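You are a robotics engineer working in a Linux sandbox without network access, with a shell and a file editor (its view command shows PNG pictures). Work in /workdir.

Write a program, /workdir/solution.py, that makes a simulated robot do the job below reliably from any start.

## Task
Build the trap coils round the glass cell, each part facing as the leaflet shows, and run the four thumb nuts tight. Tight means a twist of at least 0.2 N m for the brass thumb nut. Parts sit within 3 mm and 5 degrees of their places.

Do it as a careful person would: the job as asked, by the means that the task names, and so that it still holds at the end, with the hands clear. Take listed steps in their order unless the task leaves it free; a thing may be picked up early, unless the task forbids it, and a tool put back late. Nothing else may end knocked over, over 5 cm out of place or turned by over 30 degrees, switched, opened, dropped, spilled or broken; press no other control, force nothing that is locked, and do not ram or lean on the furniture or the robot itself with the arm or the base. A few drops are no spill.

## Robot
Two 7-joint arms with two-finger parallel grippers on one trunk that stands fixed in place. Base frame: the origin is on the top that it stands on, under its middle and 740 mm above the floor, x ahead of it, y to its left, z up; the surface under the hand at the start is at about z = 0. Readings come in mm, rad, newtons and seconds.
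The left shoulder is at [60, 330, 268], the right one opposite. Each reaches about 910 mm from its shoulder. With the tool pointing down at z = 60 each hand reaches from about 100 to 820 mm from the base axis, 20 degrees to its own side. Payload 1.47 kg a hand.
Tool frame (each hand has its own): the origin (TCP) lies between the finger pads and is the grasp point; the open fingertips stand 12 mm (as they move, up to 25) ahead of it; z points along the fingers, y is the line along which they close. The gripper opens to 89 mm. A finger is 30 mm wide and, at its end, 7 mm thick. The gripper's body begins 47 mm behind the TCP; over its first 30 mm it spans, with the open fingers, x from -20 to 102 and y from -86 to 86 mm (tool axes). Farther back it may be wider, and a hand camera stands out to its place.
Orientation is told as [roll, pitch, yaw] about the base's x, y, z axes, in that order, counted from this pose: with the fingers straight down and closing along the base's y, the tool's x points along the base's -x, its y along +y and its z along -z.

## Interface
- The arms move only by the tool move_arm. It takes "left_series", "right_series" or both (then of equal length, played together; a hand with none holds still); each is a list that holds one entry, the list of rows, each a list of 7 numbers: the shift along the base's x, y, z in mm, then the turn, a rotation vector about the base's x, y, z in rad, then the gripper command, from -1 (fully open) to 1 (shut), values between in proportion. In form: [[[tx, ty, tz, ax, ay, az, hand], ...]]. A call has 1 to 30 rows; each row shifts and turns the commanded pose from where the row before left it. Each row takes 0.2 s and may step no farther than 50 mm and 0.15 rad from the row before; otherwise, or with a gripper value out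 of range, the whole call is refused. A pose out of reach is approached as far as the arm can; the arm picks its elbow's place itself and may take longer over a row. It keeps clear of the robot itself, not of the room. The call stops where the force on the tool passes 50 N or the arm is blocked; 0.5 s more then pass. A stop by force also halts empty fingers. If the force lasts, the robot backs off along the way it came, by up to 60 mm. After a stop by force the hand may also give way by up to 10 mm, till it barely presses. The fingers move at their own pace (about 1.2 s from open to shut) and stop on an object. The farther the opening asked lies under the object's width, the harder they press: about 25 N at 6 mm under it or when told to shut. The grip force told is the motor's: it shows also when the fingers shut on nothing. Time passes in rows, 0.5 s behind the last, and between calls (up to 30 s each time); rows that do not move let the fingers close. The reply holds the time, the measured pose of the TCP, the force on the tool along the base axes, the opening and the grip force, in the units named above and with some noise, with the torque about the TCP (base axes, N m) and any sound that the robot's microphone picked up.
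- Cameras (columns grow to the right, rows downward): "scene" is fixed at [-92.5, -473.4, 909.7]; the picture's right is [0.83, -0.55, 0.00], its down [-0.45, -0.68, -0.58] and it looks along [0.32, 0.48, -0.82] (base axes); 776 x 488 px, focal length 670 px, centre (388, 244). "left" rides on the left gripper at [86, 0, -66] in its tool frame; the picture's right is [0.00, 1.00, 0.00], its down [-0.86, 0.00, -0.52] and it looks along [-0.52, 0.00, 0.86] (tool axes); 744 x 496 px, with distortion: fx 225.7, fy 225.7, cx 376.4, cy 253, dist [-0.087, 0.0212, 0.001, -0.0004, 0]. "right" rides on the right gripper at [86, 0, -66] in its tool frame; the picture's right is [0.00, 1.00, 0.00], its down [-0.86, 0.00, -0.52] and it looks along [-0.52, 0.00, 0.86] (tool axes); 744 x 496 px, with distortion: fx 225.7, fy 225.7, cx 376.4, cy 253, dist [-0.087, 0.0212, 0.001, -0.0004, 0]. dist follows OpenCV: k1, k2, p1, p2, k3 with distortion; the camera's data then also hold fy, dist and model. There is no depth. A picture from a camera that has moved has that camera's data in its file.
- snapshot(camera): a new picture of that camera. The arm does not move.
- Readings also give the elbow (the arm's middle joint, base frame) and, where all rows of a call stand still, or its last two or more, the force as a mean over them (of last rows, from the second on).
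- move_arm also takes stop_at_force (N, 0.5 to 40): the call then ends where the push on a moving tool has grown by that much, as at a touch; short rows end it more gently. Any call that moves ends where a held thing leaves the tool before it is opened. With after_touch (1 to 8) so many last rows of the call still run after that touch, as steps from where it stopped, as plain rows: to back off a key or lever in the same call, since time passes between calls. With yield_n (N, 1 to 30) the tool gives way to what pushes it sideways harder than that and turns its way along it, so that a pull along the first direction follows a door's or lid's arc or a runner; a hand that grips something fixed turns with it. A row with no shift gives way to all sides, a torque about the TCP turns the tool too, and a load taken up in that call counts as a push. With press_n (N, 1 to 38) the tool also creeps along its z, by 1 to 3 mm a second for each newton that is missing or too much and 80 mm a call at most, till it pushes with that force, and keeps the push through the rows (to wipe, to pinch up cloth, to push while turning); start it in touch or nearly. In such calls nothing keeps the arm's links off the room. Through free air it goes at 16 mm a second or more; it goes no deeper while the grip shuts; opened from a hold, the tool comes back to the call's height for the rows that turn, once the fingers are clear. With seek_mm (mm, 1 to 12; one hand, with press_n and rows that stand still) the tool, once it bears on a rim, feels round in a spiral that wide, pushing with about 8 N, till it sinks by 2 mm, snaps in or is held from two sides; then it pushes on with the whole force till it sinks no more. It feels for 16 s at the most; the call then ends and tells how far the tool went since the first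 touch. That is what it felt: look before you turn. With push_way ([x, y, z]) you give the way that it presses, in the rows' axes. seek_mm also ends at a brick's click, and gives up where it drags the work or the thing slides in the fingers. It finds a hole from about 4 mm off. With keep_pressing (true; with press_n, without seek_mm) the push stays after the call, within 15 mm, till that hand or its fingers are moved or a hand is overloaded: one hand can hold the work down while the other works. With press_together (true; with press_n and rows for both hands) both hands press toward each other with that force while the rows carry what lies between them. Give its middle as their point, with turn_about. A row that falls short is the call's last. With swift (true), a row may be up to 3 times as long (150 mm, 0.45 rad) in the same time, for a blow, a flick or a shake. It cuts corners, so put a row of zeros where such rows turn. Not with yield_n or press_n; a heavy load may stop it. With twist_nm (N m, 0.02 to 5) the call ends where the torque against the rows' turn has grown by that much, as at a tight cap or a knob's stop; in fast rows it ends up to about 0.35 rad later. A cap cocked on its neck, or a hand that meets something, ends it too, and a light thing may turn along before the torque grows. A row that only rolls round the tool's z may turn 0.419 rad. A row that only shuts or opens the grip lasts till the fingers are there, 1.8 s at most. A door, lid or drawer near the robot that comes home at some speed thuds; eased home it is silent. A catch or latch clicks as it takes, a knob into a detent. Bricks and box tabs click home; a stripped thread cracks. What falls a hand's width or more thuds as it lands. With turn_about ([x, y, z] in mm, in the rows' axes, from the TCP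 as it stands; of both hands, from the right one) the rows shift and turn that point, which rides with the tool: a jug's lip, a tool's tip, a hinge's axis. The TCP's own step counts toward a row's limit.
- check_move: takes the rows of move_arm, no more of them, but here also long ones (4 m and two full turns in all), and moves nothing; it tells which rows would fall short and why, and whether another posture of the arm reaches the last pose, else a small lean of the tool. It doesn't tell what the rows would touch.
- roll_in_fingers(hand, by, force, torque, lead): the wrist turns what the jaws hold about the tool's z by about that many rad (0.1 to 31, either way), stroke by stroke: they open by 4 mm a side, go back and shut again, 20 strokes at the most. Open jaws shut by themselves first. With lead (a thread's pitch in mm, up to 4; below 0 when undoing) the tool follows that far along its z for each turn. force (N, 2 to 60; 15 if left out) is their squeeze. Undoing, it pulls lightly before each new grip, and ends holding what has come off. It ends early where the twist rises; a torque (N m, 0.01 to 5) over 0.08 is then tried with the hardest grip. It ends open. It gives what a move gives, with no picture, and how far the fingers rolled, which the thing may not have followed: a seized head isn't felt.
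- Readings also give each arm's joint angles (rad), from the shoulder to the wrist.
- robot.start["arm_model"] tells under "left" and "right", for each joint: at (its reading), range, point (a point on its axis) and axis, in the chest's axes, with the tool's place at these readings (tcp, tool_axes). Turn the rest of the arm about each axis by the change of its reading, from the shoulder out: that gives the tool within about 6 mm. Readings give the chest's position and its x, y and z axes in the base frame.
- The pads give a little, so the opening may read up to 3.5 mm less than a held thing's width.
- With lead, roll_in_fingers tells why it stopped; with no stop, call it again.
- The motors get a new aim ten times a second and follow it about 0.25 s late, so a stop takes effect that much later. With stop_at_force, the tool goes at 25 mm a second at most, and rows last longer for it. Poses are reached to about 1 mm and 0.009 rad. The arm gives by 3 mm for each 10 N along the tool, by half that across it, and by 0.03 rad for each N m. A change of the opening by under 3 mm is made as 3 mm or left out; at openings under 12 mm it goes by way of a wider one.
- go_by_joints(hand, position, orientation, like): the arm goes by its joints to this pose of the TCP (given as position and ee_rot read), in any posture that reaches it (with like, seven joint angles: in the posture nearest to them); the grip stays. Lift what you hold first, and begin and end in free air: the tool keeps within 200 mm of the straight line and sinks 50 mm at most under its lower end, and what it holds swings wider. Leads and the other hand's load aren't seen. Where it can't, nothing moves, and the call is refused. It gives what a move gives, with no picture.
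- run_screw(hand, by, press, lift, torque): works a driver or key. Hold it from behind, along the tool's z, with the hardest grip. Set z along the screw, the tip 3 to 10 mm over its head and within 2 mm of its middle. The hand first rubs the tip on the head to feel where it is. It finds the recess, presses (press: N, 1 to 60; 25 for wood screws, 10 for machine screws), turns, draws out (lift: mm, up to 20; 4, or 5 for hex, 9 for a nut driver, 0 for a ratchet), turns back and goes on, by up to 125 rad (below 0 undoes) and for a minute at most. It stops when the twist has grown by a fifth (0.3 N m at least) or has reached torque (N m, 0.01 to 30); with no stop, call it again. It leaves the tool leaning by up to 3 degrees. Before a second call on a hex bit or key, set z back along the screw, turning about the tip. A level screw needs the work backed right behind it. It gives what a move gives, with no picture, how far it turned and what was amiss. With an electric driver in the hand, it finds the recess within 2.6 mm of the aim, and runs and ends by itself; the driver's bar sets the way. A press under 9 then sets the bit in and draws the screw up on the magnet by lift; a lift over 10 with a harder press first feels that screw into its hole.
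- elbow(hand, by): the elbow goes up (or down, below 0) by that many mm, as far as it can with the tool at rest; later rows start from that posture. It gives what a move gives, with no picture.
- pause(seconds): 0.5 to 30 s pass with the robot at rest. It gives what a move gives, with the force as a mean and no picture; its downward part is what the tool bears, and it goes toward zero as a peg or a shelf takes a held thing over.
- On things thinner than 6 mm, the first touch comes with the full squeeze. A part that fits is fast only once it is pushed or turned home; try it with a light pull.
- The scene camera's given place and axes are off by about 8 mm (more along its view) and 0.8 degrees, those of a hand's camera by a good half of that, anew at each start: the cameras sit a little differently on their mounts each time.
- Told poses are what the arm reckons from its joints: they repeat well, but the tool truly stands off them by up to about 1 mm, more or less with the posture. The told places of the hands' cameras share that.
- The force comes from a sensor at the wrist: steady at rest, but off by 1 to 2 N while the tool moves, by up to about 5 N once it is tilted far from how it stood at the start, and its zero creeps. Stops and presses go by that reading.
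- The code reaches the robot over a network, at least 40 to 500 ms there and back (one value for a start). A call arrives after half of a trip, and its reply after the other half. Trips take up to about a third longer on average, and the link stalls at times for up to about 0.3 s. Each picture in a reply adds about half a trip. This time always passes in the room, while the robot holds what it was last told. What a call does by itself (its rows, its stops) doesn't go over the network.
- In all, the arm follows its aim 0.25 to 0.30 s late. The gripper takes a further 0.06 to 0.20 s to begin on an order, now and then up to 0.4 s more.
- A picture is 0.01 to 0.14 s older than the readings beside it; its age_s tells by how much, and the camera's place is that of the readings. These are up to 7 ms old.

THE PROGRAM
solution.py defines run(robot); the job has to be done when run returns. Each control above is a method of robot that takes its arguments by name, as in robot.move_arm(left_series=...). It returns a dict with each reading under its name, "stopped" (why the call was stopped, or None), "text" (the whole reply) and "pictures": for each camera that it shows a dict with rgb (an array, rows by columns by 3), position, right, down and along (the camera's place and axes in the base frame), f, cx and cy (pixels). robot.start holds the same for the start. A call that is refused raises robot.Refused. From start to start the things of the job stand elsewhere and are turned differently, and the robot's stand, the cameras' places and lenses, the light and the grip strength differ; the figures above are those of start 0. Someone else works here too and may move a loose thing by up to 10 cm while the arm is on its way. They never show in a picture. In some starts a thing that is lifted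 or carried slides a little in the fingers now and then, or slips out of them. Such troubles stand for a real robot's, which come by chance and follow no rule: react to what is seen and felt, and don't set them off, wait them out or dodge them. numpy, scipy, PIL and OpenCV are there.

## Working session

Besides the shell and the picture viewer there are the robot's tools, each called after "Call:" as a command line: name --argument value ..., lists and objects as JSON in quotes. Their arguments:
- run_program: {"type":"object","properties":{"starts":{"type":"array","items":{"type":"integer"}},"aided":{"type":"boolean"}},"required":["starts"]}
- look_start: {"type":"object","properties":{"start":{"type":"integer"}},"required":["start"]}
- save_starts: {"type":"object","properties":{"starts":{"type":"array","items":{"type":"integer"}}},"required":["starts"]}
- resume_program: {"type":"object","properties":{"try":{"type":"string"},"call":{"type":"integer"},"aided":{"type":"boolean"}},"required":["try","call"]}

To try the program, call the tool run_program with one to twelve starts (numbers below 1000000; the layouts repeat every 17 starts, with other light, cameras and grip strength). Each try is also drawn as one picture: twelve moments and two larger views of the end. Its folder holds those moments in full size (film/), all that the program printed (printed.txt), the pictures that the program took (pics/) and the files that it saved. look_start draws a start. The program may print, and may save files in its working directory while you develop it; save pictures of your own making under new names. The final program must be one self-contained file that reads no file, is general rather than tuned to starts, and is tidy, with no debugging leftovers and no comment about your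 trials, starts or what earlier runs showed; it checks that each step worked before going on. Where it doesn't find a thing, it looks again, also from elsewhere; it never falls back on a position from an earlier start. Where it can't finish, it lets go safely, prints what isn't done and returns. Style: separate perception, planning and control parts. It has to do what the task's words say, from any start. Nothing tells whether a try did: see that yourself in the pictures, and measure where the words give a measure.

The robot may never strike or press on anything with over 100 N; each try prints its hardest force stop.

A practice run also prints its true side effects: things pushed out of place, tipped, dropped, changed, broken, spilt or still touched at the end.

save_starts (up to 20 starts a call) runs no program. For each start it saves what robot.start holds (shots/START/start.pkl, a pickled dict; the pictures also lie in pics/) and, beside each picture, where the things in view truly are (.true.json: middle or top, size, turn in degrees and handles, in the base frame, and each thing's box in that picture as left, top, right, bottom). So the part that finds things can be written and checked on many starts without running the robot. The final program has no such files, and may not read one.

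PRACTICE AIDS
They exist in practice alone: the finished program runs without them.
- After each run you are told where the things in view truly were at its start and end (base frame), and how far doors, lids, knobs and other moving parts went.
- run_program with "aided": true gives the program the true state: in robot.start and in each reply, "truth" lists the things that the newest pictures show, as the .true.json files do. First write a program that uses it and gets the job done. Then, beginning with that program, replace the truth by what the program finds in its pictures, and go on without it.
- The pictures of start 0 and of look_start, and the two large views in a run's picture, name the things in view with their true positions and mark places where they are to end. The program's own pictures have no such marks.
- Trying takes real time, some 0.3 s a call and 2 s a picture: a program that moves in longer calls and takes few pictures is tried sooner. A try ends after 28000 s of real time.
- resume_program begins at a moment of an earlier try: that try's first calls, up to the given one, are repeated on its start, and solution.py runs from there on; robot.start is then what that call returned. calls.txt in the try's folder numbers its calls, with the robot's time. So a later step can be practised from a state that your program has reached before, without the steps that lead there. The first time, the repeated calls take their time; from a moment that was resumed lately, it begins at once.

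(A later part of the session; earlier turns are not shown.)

View /tmp/m0.png

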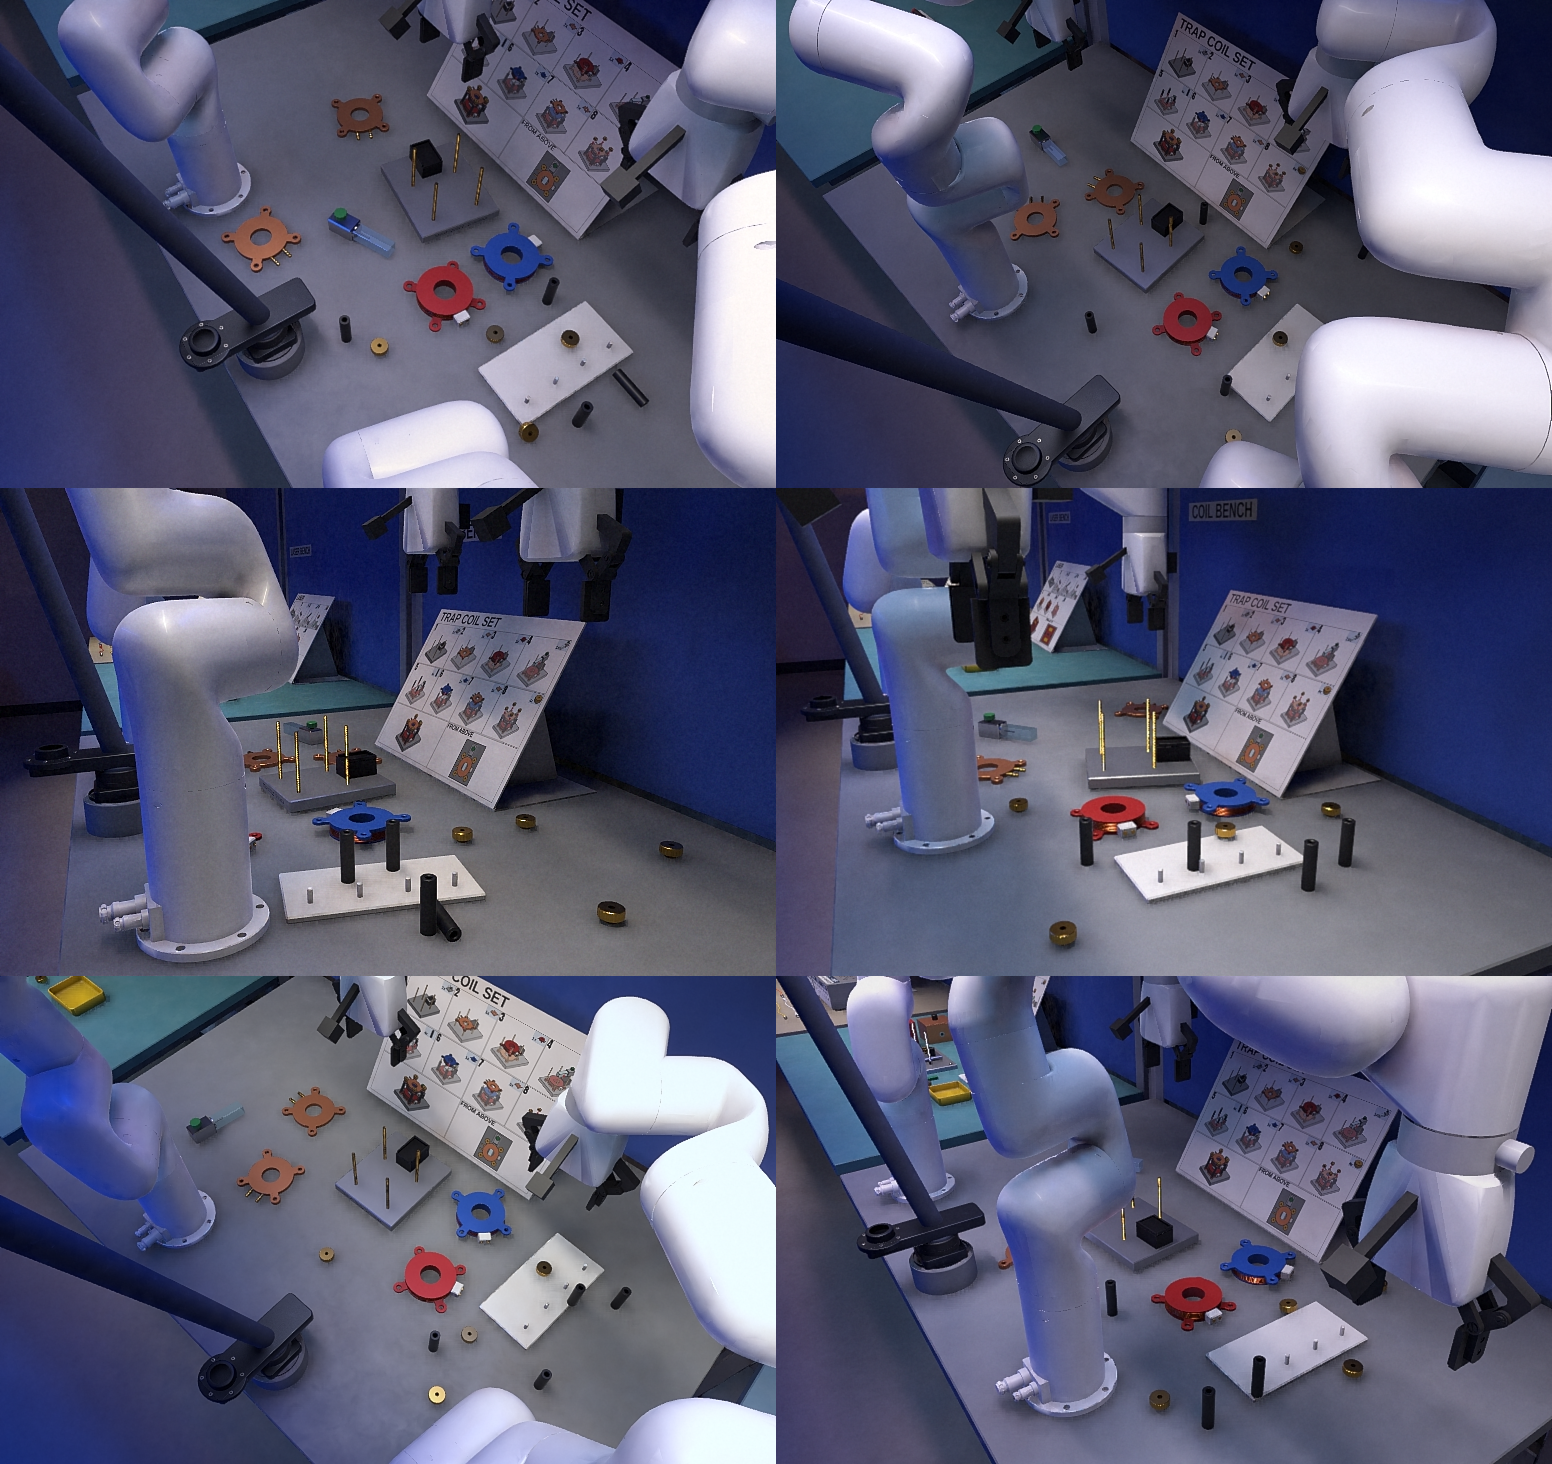

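View /tmp/m1.png

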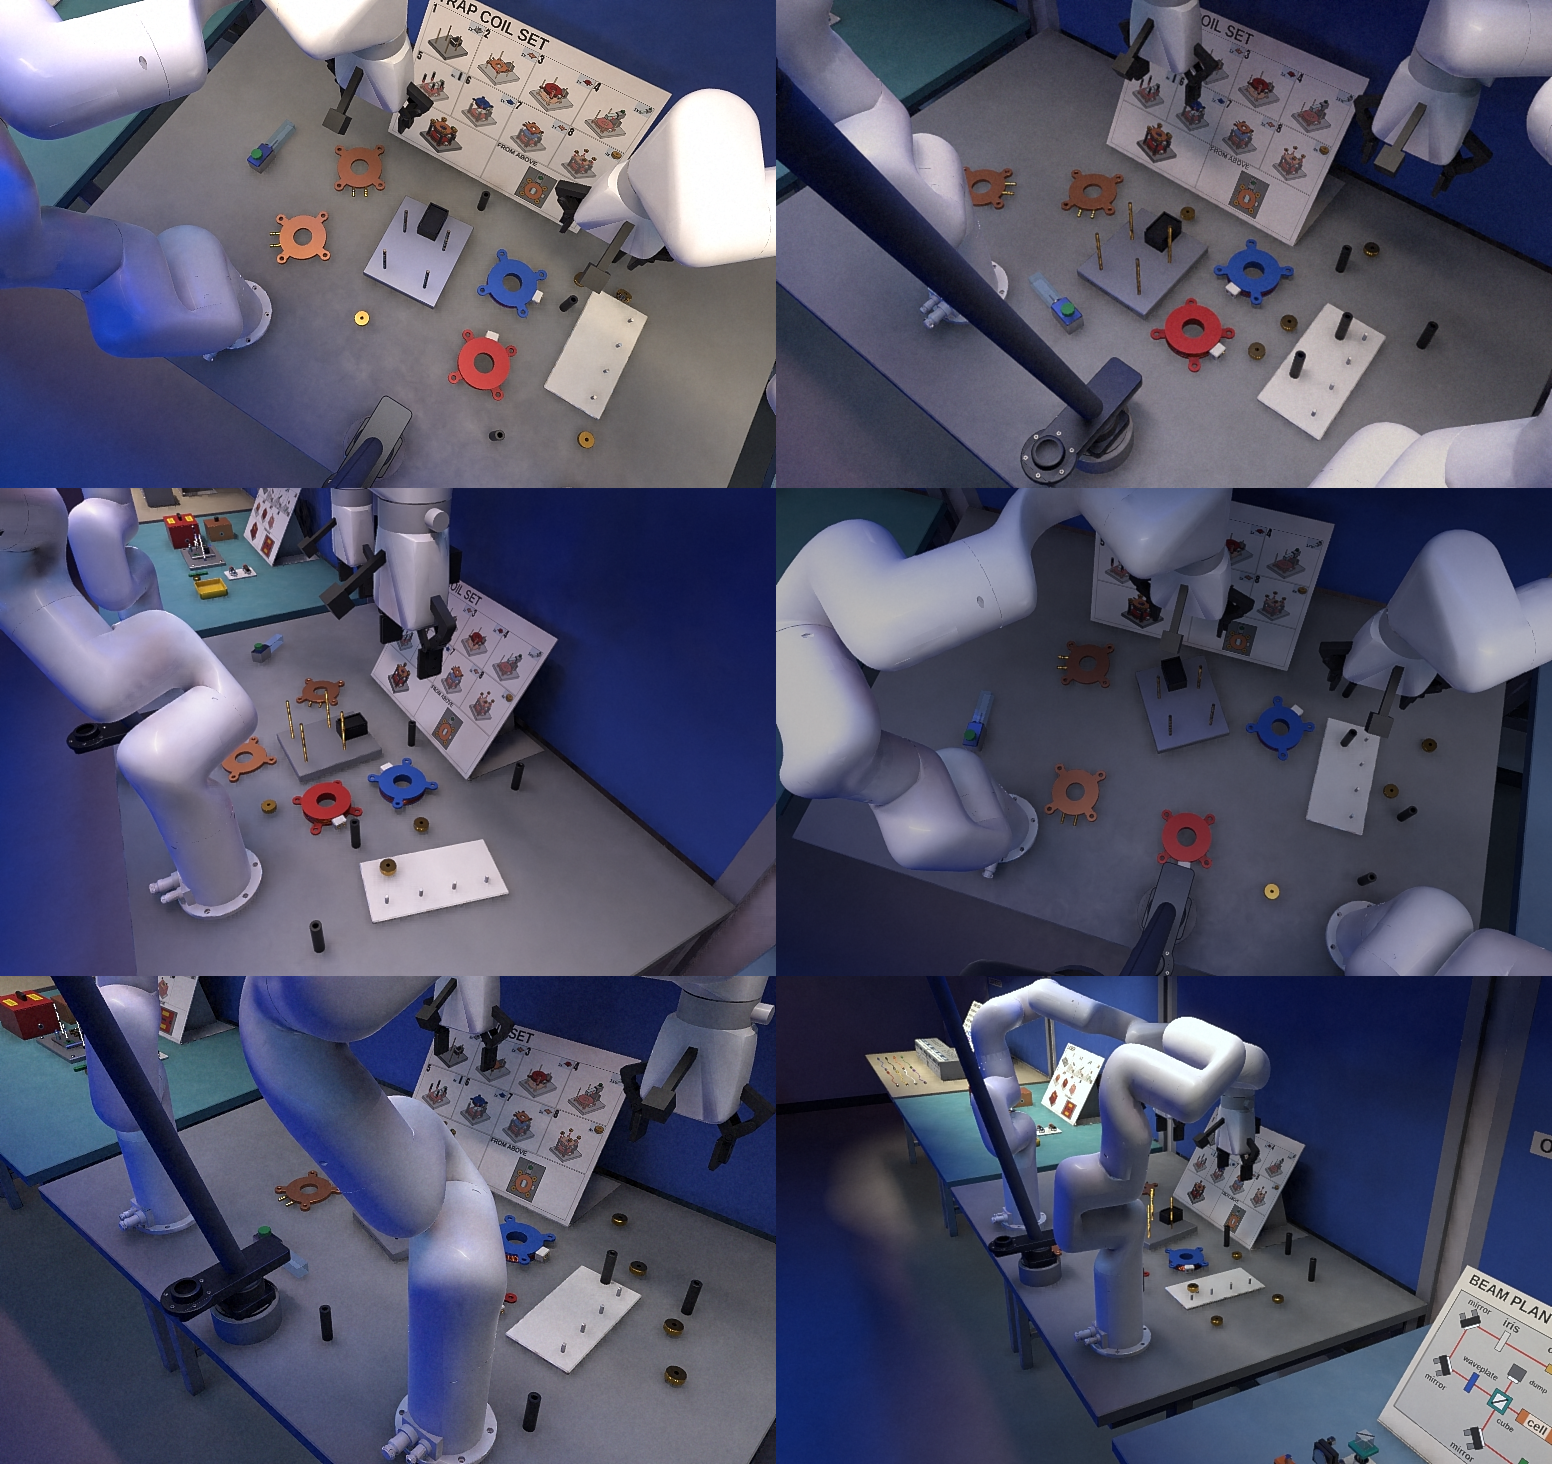

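View /tmp/m2.png

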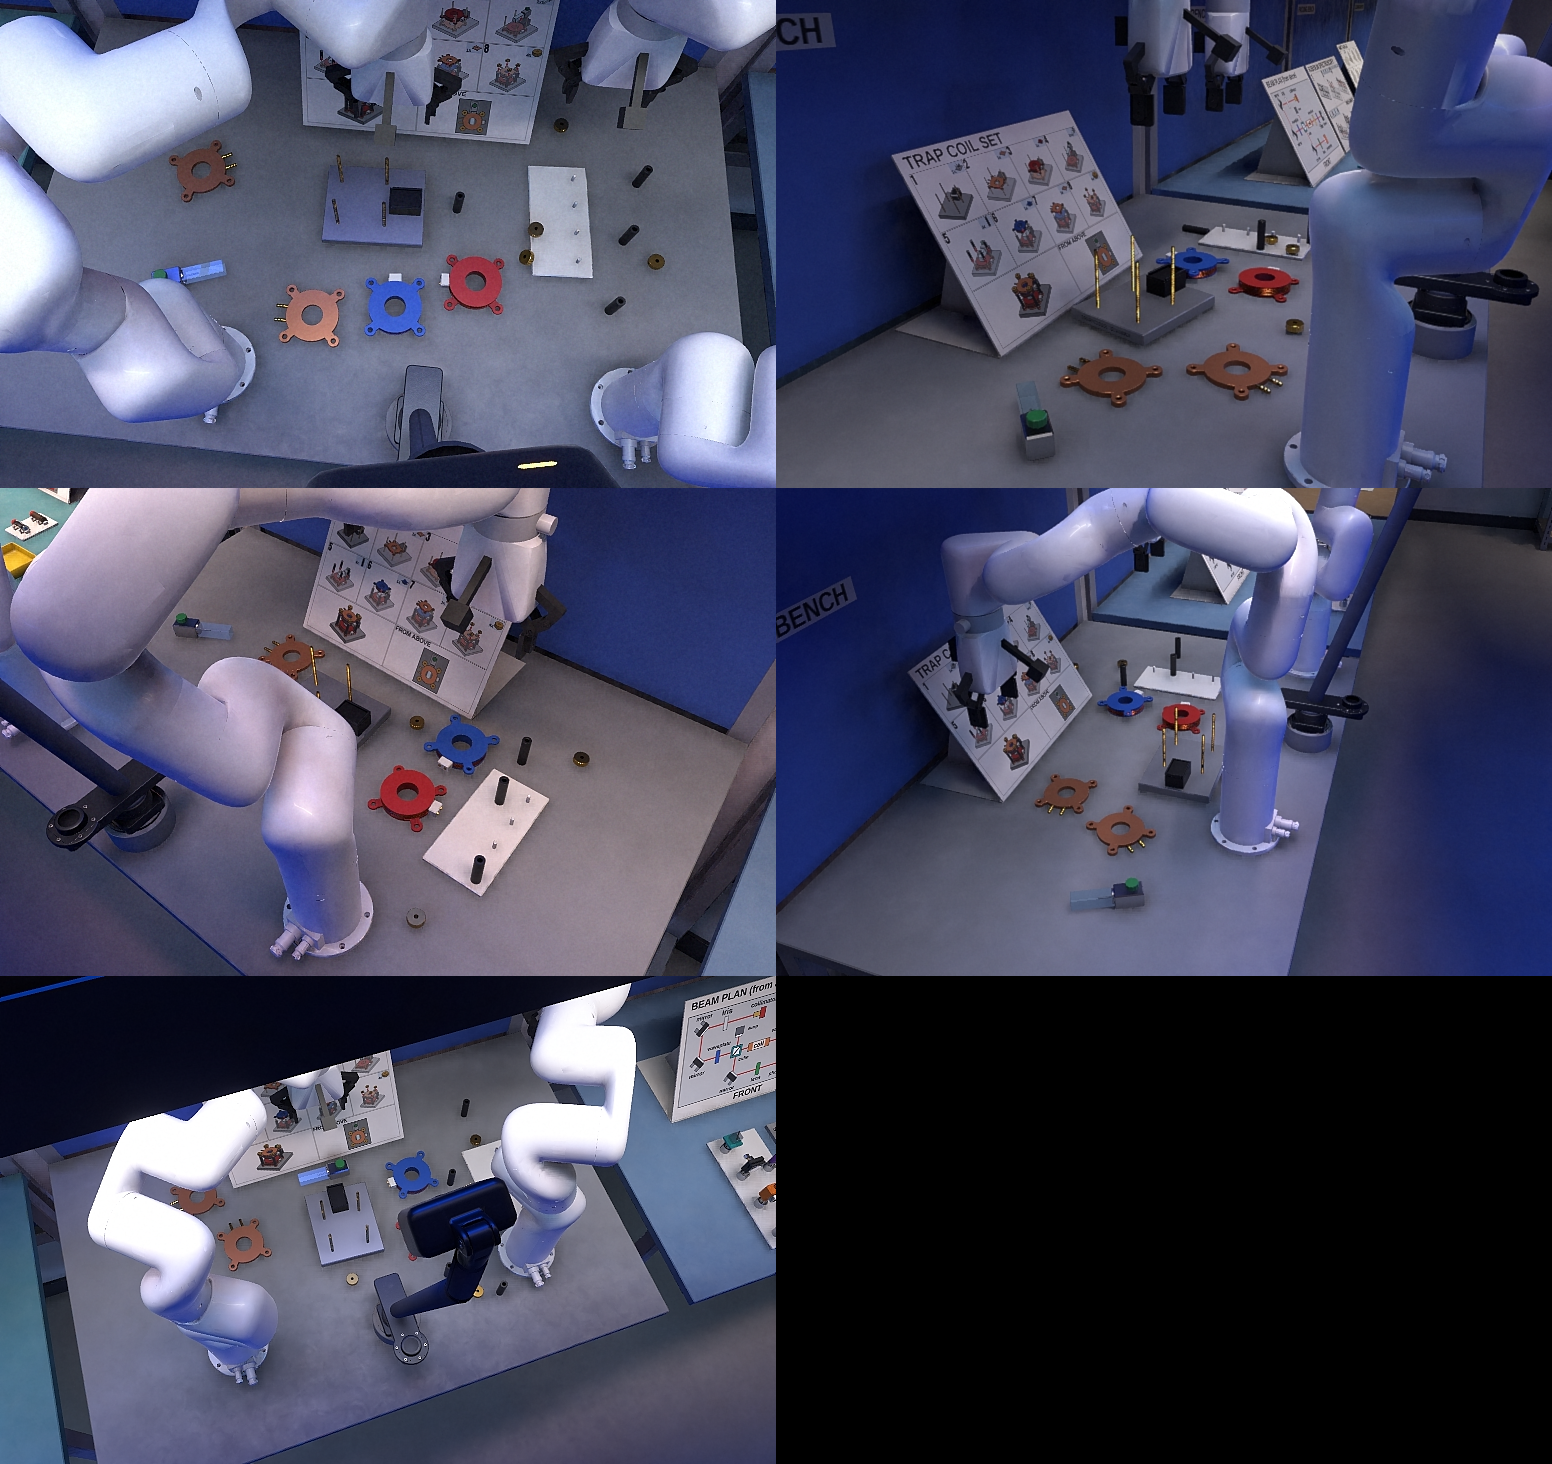

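Call:
look_start --start 4

```text
clock: 0.0
left_position: [428.1, 174.9, 269.8]
left_ee_rot: [0.0, 0.0, 0.0]
left_ft_force: [0.0, 0.0, 0.0]
left_ft_torque: [0.0, 0.0, 0.0]
left_gripper_width: 88.8
left_finger_force: 0.0
left_joint angles: [0.681, -0.267, -0.253, 2.187, -0.07, 1.215, -2.681]
left_elbow: [46.2, 358.1, 564.1]
right_position: [418.8, -197.7, 251.9]
right_ee_rot: [0.002, 0.0, 0.0]
right_ft_force: [0.0, 0.0, 0.0]
right_ft_torque: [0.0, 0.0, 0.0]
right_gripper_width: 88.8
right_finger_force: 0.1
right_joint angles: [1.405, -0.532, -0.892, 2.267, -0.428, 1.257, -2.416]
right_elbow: [81.0, -455.0, 537.0]
chest position: [-0.1, 0.1, 268.0]
chest axes: [[1.0, 0.0004, 0.0], [-0.0004, 1.0, 0.0], [0.0, 0.0, 1.0]]
pictures: runs/002_start4/pics/000_scene.png, runs/002_start4/pics/000_right.png, runs/002_start4/pics/000_left.png
```

View /workdir/runs/002_start4/pics/000_scene.png

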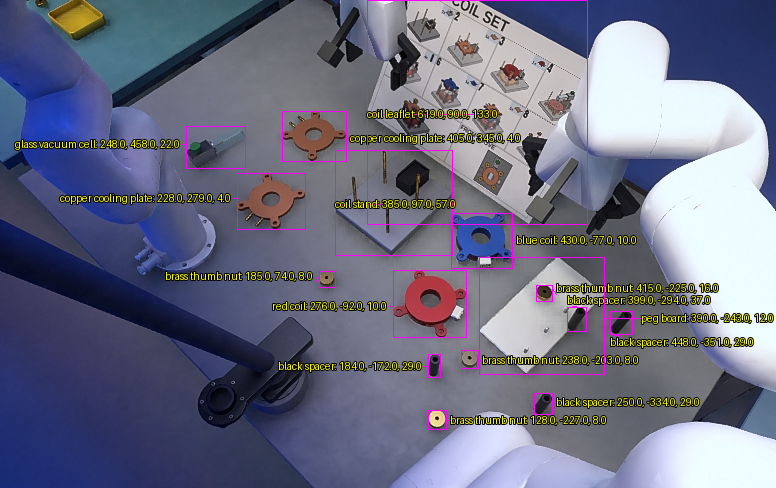

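```bash
cd /workdir; python3 -c "
import pickle
for s in range(17):
    d=pickle.load(open(f'shots/{s}/start.pkl','rb'))
    print(s,d['left_position'],d['right_position'],d['left_ee_rot'],d['right_ee_rot'],d['chest position'])
    print('   ',d['left_joint angles'],d['right_joint angles'])
    for c in ['scene','left','right']:
        p=d['pictures'][c]; print('     ',c,p['rgb'].shape,p['position'],p['f'],p.get('fy'),p['cx'],p['cy'],p.get('dist'))
"
```

```text
0 [377.0, 106.1, 310.1] [385.9, -254.6, 353.2] [0.0, 0.0, 0.0] [0.0, 0.0, 0.002] [-0.0, -0.0, 268.0]
    [0.871, -0.318, -0.22, 2.119, -0.07, 1.333, -2.461] [1.311, -0.735, -0.714, 2.11, -0.456, 1.625, -2.429]
      scene (488, 776, 3) [ -92.5 -473.4  909.7] 670.4 None 388.0 244.0 None
      left (496, 744, 3) [290.2 106.6 376.8] 225.7 225.7 376.4 253.0 [-0.087   0.0212  0.001  -0.0004  0.    ]
      right (496, 744, 3) [ 298.8 -255.5  419.7] 225.7 225.7 376.4 253.0 [-0.087   0.0212  0.001  -0.0004  0.    ]
1 [410.0, 510.4, 268.3] [461.4, -34.9, 351.3] [0.0, -0.003, 0.002] [0.0, 0.0, 0.0] [-0.0, -0.0, 268.0]
    [-1.276, -0.377, 0.696, 2.206, 0.255, 1.237, 2.443] [0.415, 0.073, 0.23, 1.604, -0.017, 1.466, -2.496]
      scene (488, 776, 3) [ -88.4 -283.1  904.1] 542.7 None 388.0 244.0 None
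      left (496, 744, 3) [322.7 510.8 334.7] 225.7 225.7 376.4 253.0 [-0.087   0.0212  0.001  -0.0004  0.    ]
      right (496, 744, 3) [374.4 -35.8 417.9] 225.7 225.7 376.4 253.0 [-0.087   0.0212  0.001  -0.0004  0.    ]
2 [462.2, -22.9, 317.5] [444.8, -364.1, 300.7] [0.0, 0.0, 0.0] [0.0, 0.0, 0.0] [-0.1, 0.1, 268.1]
    [0.452, 0.202, 0.307, 1.545, -0.061, 1.405, -2.379] [-1.026, -0.468, 0.768, 2.14, 0.326, 1.361, 2.756]
      scene (488, 776, 3) [  -4.5 -937.3  340.2] 665.9 None 388.0 244.0 None
      left (496, 744, 3) [375.5 -21.3 384.2] 225.7 225.7 376.4 253.0 [-0.087   0.0212  0.001  -0.0004  0.    ]
      right (496, 744, 3) [ 356.9 -364.6  367.2] 225.7 225.7 376.4 253.0 [-0.087   0.0212  0.001  -0.0004  0.    ]
3 [457.7, -66.1, 225.4] [68.3, -730.4, 318.6] [0.0, 0.0, 0.002] [0.002, 0.0, 0.0] [0.0, -0.1, 268.2]
    [0.593, 0.316, 0.222, 1.651, -0.073, 1.183, -2.309] [-1.531, -0.267, -0.017, 2.058, -0.003, 1.353, 1.595]
      scene (488, 776, 3) [   -8.6 -1166.    391.4] 652.7 None 388.0 244.0 None
      left (496, 744, 3) [371.3 -65.7 292.1] 225.7 225.7 376.4 253.0 [-0.087   0.0212  0.001  -0.0004  0.    ]
      right (496, 744, 3) [ -19.  -730.7  385. ] 225.7 225.7 376.4 253.0 [-0.087   0.0212  0.001  -0.0004  0.    ]
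4 [428.1, 174.9, 269.8] [418.8, -197.7, 251.9] [0.0, 0.0, 0.0] [0.002, 0.0, 0.0] [-0.1, 0.1, 268.0]
    [0.681, -0.267, -0.253, 2.187, -0.07, 1.215, -2.681] [1.405, -0.532, -0.892, 2.267, -0.428, 1.257, -2.416]
      scene (488, 776, 3) [ -95.9 -346.7  942.9] 588.9 None 388.0 244.0 None
      left (496, 744, 3) [342.3 174.8 336.6] 225.7 225.7 376.4 253.0 [-0.087   0.0212  0.001  -0.0004  0.    ]
      right (496, 744, 3) [ 331.8 -196.8  318.3] 225.7 225.7 376.4 253.0 [-0.087   0.0212  0.001  -0.0004  0.    ]
5 [461.5, 35.0, 256.9] [218.5, -697.9, 282.7] [0.0, 0.0, 0.0] [0.0, 0.0, 0.0] [0.1, -0.0, 268.1]
    [0.398, 0.08, 0.244, 1.866, -0.021, 1.199, -2.492] [-1.21, -0.262, 0.04, 2.155, 0.012, 1.248, 1.967]
      scene (488, 776, 3) [-192.8 -939.2  633. ] 670.4 None 388.0 244.0 None
      left (496, 744, 3) [375.1  35.8 323.6] 225.7 225.7 376.4 253.0 [-0.087   0.0212  0.001  -0.0004  0.    ]
      right (496, 744, 3) [ 130.3 -698.   349.3] 225.7 225.7 376.4 253.0 [-0.087   0.0212  0.001  -0.0004  0.    ]
6 [395.9, 241.1, 297.3] [372.8, -121.3, 311.8] [0.004, 0.0, 0.0] [0.0, 0.0, 0.0] [-0.0, -0.1, 267.9]
    [0.632, -0.471, -0.3, 2.269, -0.141, 1.33, -2.745] [1.037, -0.38, -0.374, 2.15, -0.14, 1.353, -2.423]
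      scene (488, 776, 3) [  -5.1  -27.1 1002.8] 566.3 None 388.0 244.0 None
      left (496, 744, 3) [309.3 240.  363.9] 225.7 225.7 376.4 253.0 [-0.087   0.0212  0.001  -0.0004  0.    ]
      right (496, 744, 3) [ 287.7 -121.4  378.1] 225.7 225.7 376.4 253.0 [-0.087   0.0212  0.001  -0.0004  0.    ]
7 [416.7, 200.8, 264.5] [430.6, -170.4, 300.0] [0.0, 0.0, 0.001] [0.002, -0.002, 0.002] [-0.0, 0.0, 268.1]
    [0.661, -0.339, -0.278, 2.264, -0.098, 1.206, -2.707] [1.438, -0.429, -0.862, 2.089, -0.33, 1.353, -2.445]
      scene (488, 776, 3) [-235.7 -294.7  897. ] 670.4 None 388.0 244.0 None
      left (496, 744, 3) [330.3 200.6 329.8] 225.7 225.7 376.4 253.0 [-0.087   0.0212  0.001  -0.0004  0.    ]
      right (496, 744, 3) [ 344.6 -171.9  366.4] 225.7 225.7 376.4 253.0 [-0.087   0.0212  0.001  -0.0004  0.    ]
8 [461.8, 29.9, 276.6] [358.4, -369.5, 349.3] [0.0, 0.002, 0.0] [0.0, 0.0, 0.0] [0.0, -0.1, 268.1]
    [0.414, 0.084, 0.237, 1.803, -0.021, 1.258, -2.484] [-0.942, -0.738, 0.527, 2.213, 0.346, 1.593, 2.615]
      scene (488, 776, 3) [  78.8 -835.5  647.9] 477.7 None 388.0 244.0 None
      left (496, 744, 3) [374.6  29.3 343.6] 225.7 225.7 376.4 253.0 [-0.087   0.0212  0.001  -0.0004  0.    ]
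      right (496, 744, 3) [ 272.8 -370.5  416.1] 225.7 225.7 376.4 253.0 [-0.087   0.0212  0.001  -0.0004  0.    ]
9 [383.2, 80.2, 336.8] [344.1, -186.9, 342.5] [0.0, 0.0, 0.0] [0.0, 0.0, 0.0] [-0.0, -0.0, 268.2]
    [0.785, -0.239, -0.112, 1.979, -0.026, 1.401, -2.459] [1.059, -0.614, -0.421, 2.206, -0.237, 1.508, -2.417]
      scene (488, 776, 3) [ -67.5  -25.7 1076.9] 590.8 None 388.0 244.0 None
      left (496, 744, 3) [296.2  79.8 403.3] 225.7 225.7 376.4 253.0 [-0.087   0.0212  0.001  -0.0004  0.    ]
      right (496, 744, 3) [ 258.2 -187.9  408.7] 225.7 225.7 376.4 253.0 [-0.087   0.0212  0.001  -0.0004  0.    ]
10 [462.6, -15.2, 281.7] [379.1, -403.9, 301.8] [0.0, 0.0, 0.0] [0.0, 0.0, 0.002] [-0.0, -0.2, 268.0]
    [0.592, 0.18, 0.129, 1.669, -0.024, 1.295, -2.416] [-0.833, -0.595, 0.463, 2.304, 0.258, 1.388, 2.653]
      scene (488, 776, 3) [-342.2 -633.8  690.9] 641.5 None 388.0 244.0 None
      left (496, 744, 3) [375.4 -15.6 348.5] 225.7 225.7 376.4 253.0 [-0.087   0.0212  0.001  -0.0004  0.    ]
      right (496, 744, 3) [ 293.6 -404.8  368. ] 225.7 225.7 376.4 253.0 [-0.087   0.0212  0.001  -0.0004  0.    ]
11 [435.0, 157.8, 259.3] [433.0, -163.8, 255.4] [0.0, 0.0, 0.002] [0.0, 0.0, 0.0] [0.1, -0.0, 268.2]
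    [0.688, -0.215, -0.236, 2.171, -0.054, 1.18, -2.665] [1.45, -0.386, -0.909, 2.185, -0.323, 1.216, -2.45]
      scene (488, 776, 3) [ -390.1 -1381.3   791. ] 670.4 None 388.0 244.0 None
      left (496, 744, 3) [350.8 158.1 320.8] 225.7 225.7 376.4 253.0 [-0.087   0.0212  0.001  -0.0004  0.    ]
      right (496, 744, 3) [ 345.8 -165.3  321.9] 225.7 225.7 376.4 253.0 [-0.087   0.0212  0.001  -0.0004  0.    ]
12 [383.3, 79.4, 292.2] [416.6, -200.5, 321.0] [0.0, 0.0, 0.0] [0.002, 0.0, 0.0] [-0.0, -0.1, 268.0]
    [0.815, -0.237, -0.14, 2.103, -0.035, 1.274, -2.452] [1.405, -0.555, -0.815, 2.098, -0.394, 1.454, -2.423]
      scene (488, 776, 3) [-103.7   33.8 1042.9] 634.4 None 388.0 244.0 None
      left (496, 744, 3) [297.7  78.9 358.9] 225.7 225.7 376.4 253.0 [-0.087   0.0212  0.001  -0.0004  0.    ]
      right (496, 744, 3) [ 330.2 -199.3  387.5] 225.7 225.7 376.4 253.0 [-0.087   0.0212  0.001  -0.0004  0.    ]
13 [371.7, 123.2, 318.1] [406.6, -221.4, 286.2] [0.0, 0.0, 0.0] [-0.002, -0.002, 0.0] [0.0, 0.1, 267.9]
    [1.065, -0.391, -0.394, 2.135, -0.15, 1.374, -2.414] [1.368, -0.642, -0.827, 2.234, -0.466, 1.396, -2.403]
      scene (488, 776, 3) [-12.2 928.3 462.2] 670.4 None 388.0 244.0 None
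      left (496, 744, 3) [284.8 123.7 385. ] 225.7 225.7 376.4 253.0 [-0.087   0.0212  0.001  -0.0004  0.    ]
      right (496, 744, 3) [ 318.9 -222.   352.7] 225.7 225.7 376.4 253.0 [-0.087   0.0212  0.001  -0.0004  0.    ]
14 [462.0, -22.2, 322.7] [376.8, -364.6, 315.4] [0.0, 0.0, 0.0] [0.0, 0.0, 0.0] [0.1, 0.1, 268.1]
    [0.452, 0.204, 0.305, 1.529, -0.061, 1.419, -2.381] [-0.96, -0.71, 0.604, 2.274, 0.38, 1.489, 2.632]
      scene (488, 776, 3) [-182.5 -614.3  809.5] 606.1 None 388.0 244.0 None
      left (496, 744, 3) [375.6 -22.9 389.1] 225.7 225.7 376.4 253.0 [-0.087   0.0212  0.001  -0.0004  0.    ]
      right (496, 744, 3) [ 291.6 -364.6  382. ] 225.7 225.7 376.4 253.0 [-0.087   0.0212  0.001  -0.0004  0.    ]
15 [479.6, 432.2, 252.1] [385.3, -70.6, 344.3] [-0.002, -0.004, 0.0] [0.0, 0.0, 0.0] [0.0, -0.0, 268.1]
    [-0.361, -0.143, 0.115, 2.126, 0.019, 1.155, 2.887] [0.693, -0.211, -0.017, 1.932, -0.003, 1.421, -2.464]
      scene (488, 776, 3) [-101.6 1233.3  830.1] 670.4 None 388.0 244.0 None
      left (496, 744, 3) [393.8 431.7 318.6] 225.7 225.7 376.4 253.0 [-0.087   0.0212  0.001  -0.0004  0.    ]
      right (496, 744, 3) [299.5 -69.2 410.8] 225.7 225.7 376.4 253.0 [-0.087   0.0212  0.001  -0.0004  0.    ]
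16 [390.0, 31.4, 281.5] [414.2, -488.7, 294.3] [0.0, 0.0, 0.0] [0.0, 0.0, 0.0] [0.2, -0.0, 268.0]
    [0.545, -0.113, 0.18, 2.009, 0.021, 1.243, -2.424] [-1.178, -0.394, 0.641, 2.155, 0.239, 1.316, 2.505]
      scene (488, 776, 3) [-334.1  156.4 1395.4] 670.4 None 388.0 244.0 None
      left (496, 744, 3) [303.5  31.  348. ] 225.7 225.7 376.4 253.0 [-0.087   0.0212  0.001  -0.0004  0.    ]
      right (496, 744, 3) [ 328.9 -488.7  361.2] 225.7 225.7 376.4 253.0 [-0.087   0.0212  0.001  -0.0004  0.    ]
```

```bash
mkdir -p /workdir/dev; cd /workdir; cat > dev/base.py <<'EOF'
import numpy as np, cv2, math, time, pickle, os
from scipy.spatial.transform import Rotation as Rot
R0=np.array([[-1.,0,0],[0,1,0],[0,0,-1]])
def rpy(r,p,y): return Rot.from_euler('xyz',[r,p,y]).as_matrix()@R0
class Arm:
    def __init__(s,robot,name):
        s.r=robot; s.n=name; s.take(robot.start); s.g=-1.0
    def take(s,rep):
        s.rep=rep
        s.p=np.array(rep[s.n+'_position'],float); s.R=rpy(*rep[s.n+'_ee_rot'])
    def rows(s,p,R,g=None,step=45,rstep=0.14,p0=None,Ra=None):
        p0=s.p if p0 is None else p0; Ra=s.R if Ra is None else Ra
        d=np.array(p,float)-p0; w=Rot.from_matrix(R@Ra.T).as_rotvec()
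        n=max(1,int(math.ceil(max(np.linalg.norm(d)/step,np.linalg.norm(w)/rstep))))
        g=s.g if g is None else g
        return [[*map(float,d/n),*map(float,w/n),float(g)]]*n
    def go(s,p,R=None,g=None,step=45,rstep=0.14,**kw):
        R=s.R if R is None else R
        rows=s.rows(p,R,g,step,rstep)
        if g is not None: s.g=g
        for i in range(0,len(rows),30):
            rep=s.r.move_arm(**{s.n+'_series':[rows[i:i+30]]},**kw)
            s.take(rep)
            if rep['stopped']: print('STOP',rep['stopped']); break
        return rep
    def snap(s):
        rep=s.r.snapshot(camera=s.n); return rep['pictures'][s.n]
EOF
cat > dev/e1.py <<'EOF'
def run(robot):
    L=Arm(robot,'left'); Rr=Arm(robot,'right')
    t=time.time()
    rep=L.go([430,200,260],rpy(0,0,0)); print(rep['text']); print(rep.keys(), rep['pictures'].keys(), time.time()-t)
    print(os.getcwd(), os.listdir('.'))
    # leaflet close-ups
    for y in (200,130,60,-10):
        for (x,z) in ((520,235),(490,170)):
            rep=L.go([x,y,z],rpy(0,-0.5,0)); print(L.p, rep['left_ee_rot'], rep['left_ft_force'])
            t=time.time(); L.snap(); print('snap',time.time()-t)
    L.go([430,200,260],rpy(0,0,0))
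    print(robot.snapshot(camera='scene')['text'])
EOF
cat dev/base.py dev/e1.py > solution.py
```

```text
(no output)
```

Call:
run_program --starts '[4]'

```text
start 4: the program ran to its end; ended at 15 s after 19 calls; force stops 0; side effects: none; picture: runs/003_start4/film.png
truly, at the start (base frame, mm): coil stand middle [385.0, 97.0, 57.0], turned -90.0 degrees; copper cooling plate middle [228.0, 279.0, 4.0], turned 11.0 degrees; red coil middle [276.0, -92.0, 10.0], turned -75.0 degrees; glass vacuum cell middle [248.0, 458.0, 22.0], turned 83.0 degrees; blue coil middle [430.0, -77.0, 10.0], turned -134.0 degrees; copper cooling plate middle [405.0, 345.0, 4.0], turned -92.0 degrees; black spacer middle [399.0, -294.0, 37.0], turned -158.0 degrees; black spacer middle [184.0, -172.0, 29.0], turned -98.0 degrees; black spacer middle [250.0, -334.0, 29.0], turned -23.0 degrees; black spacer middle [448.0, -351.0, 29.0], turned 1.0 degrees; brass thumb nut middle [185.0, 74.0, 8.0], turned -90.0 degrees; brass thumb nut middle [415.0, -225.0, 16.0], turned -13.0 degrees; brass thumb nut middle [128.0, -227.0, 8.0], turned -53.0 degrees; brass thumb nut middle [238.0, -203.0, 8.0], turned -78.0 degrees; peg board middle [390.0, -243.0, 12.0], turned -94.0 degrees; coil leaflet middle [619.0, 90.0, 133.0], turned -90.0 degrees
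truly, at the end (base frame, mm): coil stand middle [385.0, 97.0, 57.0], turned -90.0 degrees; copper cooling plate middle [228.0, 279.0, 4.0], turned 11.0 degrees; red coil middle [276.0, -92.0, 10.0], turned -75.0 degrees; glass vacuum cell middle [248.0, 458.0, 22.0], turned 83.0 degrees; blue coil middle [430.0, -77.0, 10.0], turned -134.0 degrees; copper cooling plate middle [405.0, 345.0, 4.0], turned -92.0 degrees; black spacer middle [399.0, -294.0, 37.0], turned -158.0 degrees; black spacer middle [184.0, -172.0, 29.0], turned -98.0 degrees; black spacer middle [250.0, -334.0, 29.0], turned -23.0 degrees; black spacer middle [448.0, -351.0, 29.0], turned 1.0 degrees; brass thumb nut middle [185.0, 74.0, 8.0], turned -90.0 degrees; brass thumb nut middle [415.0, -225.0, 16.0], turned -13.0 degrees; brass thumb nut middle [128.0, -227.0, 8.0], turned -53.0 degrees; brass thumb nut middle [238.0, -203.0, 8.0], turned -78.0 degrees; peg board middle [390.0, -243.0, 12.0], turned -94.0 degrees; coil leaflet middle [619.0, 90.0, 133.0], turned -90.0 degrees
clock: 0.9
left_position: [430.0, 199.4, 260.6]
left_ee_rot: [-0.002, 0.0, 0.0]
left_ft_force: [0.1, 0.1, 0.1]
left_ft_torque: [-0.01, 0.02, 0.0]
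left_gripper_width: 88.8
left_finger_force: 0.0
left_joint angles: [0.654, -0.291, -0.284, 2.234, -0.086, 1.189, -2.726]
left_elbow: [41.0, 364.0, 563.0]
right_position: [418.8, -197.8, 251.8]
right_ee_rot: [0.002, 0.0, 0.0]
right_ft_force: [0.0, -0.4, 0.0]
right_ft_torque: [0.06, -0.01, 0.0]
right_gripper_width: 88.8
right_finger_force: 0.0
right_joint angles: [1.405, -0.532, -0.892, 2.267, -0.428, 1.257, -2.416]
right_elbow: [81.0, -455.0, 537.0]
left joints allow a turn about the tool's z of: [0.349, -5.934]
chest position: [-0.1, 0.1, 268.0]
chest axes: [[1.0, 0.0, 0.0], [0.0, 1.0, 0.0], [0.0, 0.0, 1.0]]
dict_keys(['stopped', 'text', 'clock', 'left_position', 'left_ee_rot', 'left_ft_force', 'left_ft_torque', 'left_gripper_width', 'left_finger_force', 'left_joint angles', 'left_elbow', 'right_position', 'right_ee_rot', 'right_ft_force', 'right_ft_torque', 'right_gripper_width', 'right_finger_force', 'right_joint angles', 'right_elbow', "left joints allow a turn about the tool's z of", 'chest position', 'chest axes', 'pictures']) dict_keys([]) 0.7774522304534912
/workdir/runs/003_start4 ['.link', 'solution.py', 'printed.txt', 'pics']
[519.8 200.5 234.9] [0.003, -0.496, 0.003] [0.1, -0.2, -0.4]
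snap 1.8537323474884033
[490.7 199.6 170. ] [0.0, -0.503, -0.002] [0.3, -0.1, -0.2]
snap 1.434718132019043
[519.6 129.3 234.4] [0.002, -0.501, -0.004] [0.1, 0.1, -0.2]
snap 1.537470817565918
[489.1 130.4 170.3] [-0.003, -0.496, 0.004] [0.2, -0.1, -0.1]
snap 1.195887565612793
[520.7  59.5 235. ] [0.005, -0.5, -0.002] [-0.1, 0.0, -0.2]
snap 1.338325023651123
[490.4  60.6 170.4] [-0.002, -0.506, 0.003] [0.1, 0.4, -0.1]
snap 1.2976088523864746
[520.1 -10.2 234. ] [0.0, -0.501, 0.002] [0.3, 0.2, 0.2]
snap 1.578634262084961
[489.6 -10.2 170.9] [-0.002, -0.498, -0.002] [-0.1, 0.2, 0.0]
snap 1.1637744903564453
taken
```

```bash
cd /workdir/runs/003_start4; ls pics film; cat calls.txt | head -30; python3 -c "
from PIL import Image
import glob
fs=sorted(glob.glob('pics/*left.png'))
print(fs)
ims=[Image.open(f).convert('RGB').rotate(180) for f in fs[-8:]]
W=Image.new('RGB',(744*2,496*4))
for i,im in enumerate(ims): W.paste(im,((i%2)*744,(i//2)*496))
W.save('/tmp/m.png')
"
```

```text
film:
00_0s.png
01_0s.png
02_5s.png
03_5s.png
04_5s.png
05_11s.png
06_11s.png
07_14s.png
08_14s.png
09_14s.png
10_15s.png
11_15s.png

pics:
000_left.json
000_left.png
000_right.json
000_right.png
000_scene.json
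000_scene.png
003_left.json
003_left.png
005_left.json
005_left.png
008_left.json
008_left.png
010_left.json
010_left.png
012_left.json
012_left.png
014_left.json
014_left.png
017_left.json
017_left.png
019_left.json
019_left.png
021_scene.json
021_scene.png
1 0.9 s move_arm
2 2.4 s move_arm
3 2.6 s snapshot
4 3.7 s move_arm
5 3.9 s snapshot
6 5.4 s move_arm
7 5.5 s snapshot
8 6.7 s move_arm
9 6.8 s snapshot
10 8.2 s move_arm
11 8.3 s snapshot
12 9.5 s move_arm
13 9.6 s snapshot
14 11.0 s move_arm
15 11.1 s snapshot
16 12.3 s move_arm
17 12.4 s snapshot
18 14.4 s move_arm
19 14.5 s snapshot
['pics/000_left.png', 'pics/003_left.png', 'pics/005_left.png', 'pics/008_left.png', 'pics/010_left.png', 'pics/012_left.png', 'pics/014_left.png', 'pics/017_left.png', 'pics/019_left.png']
```

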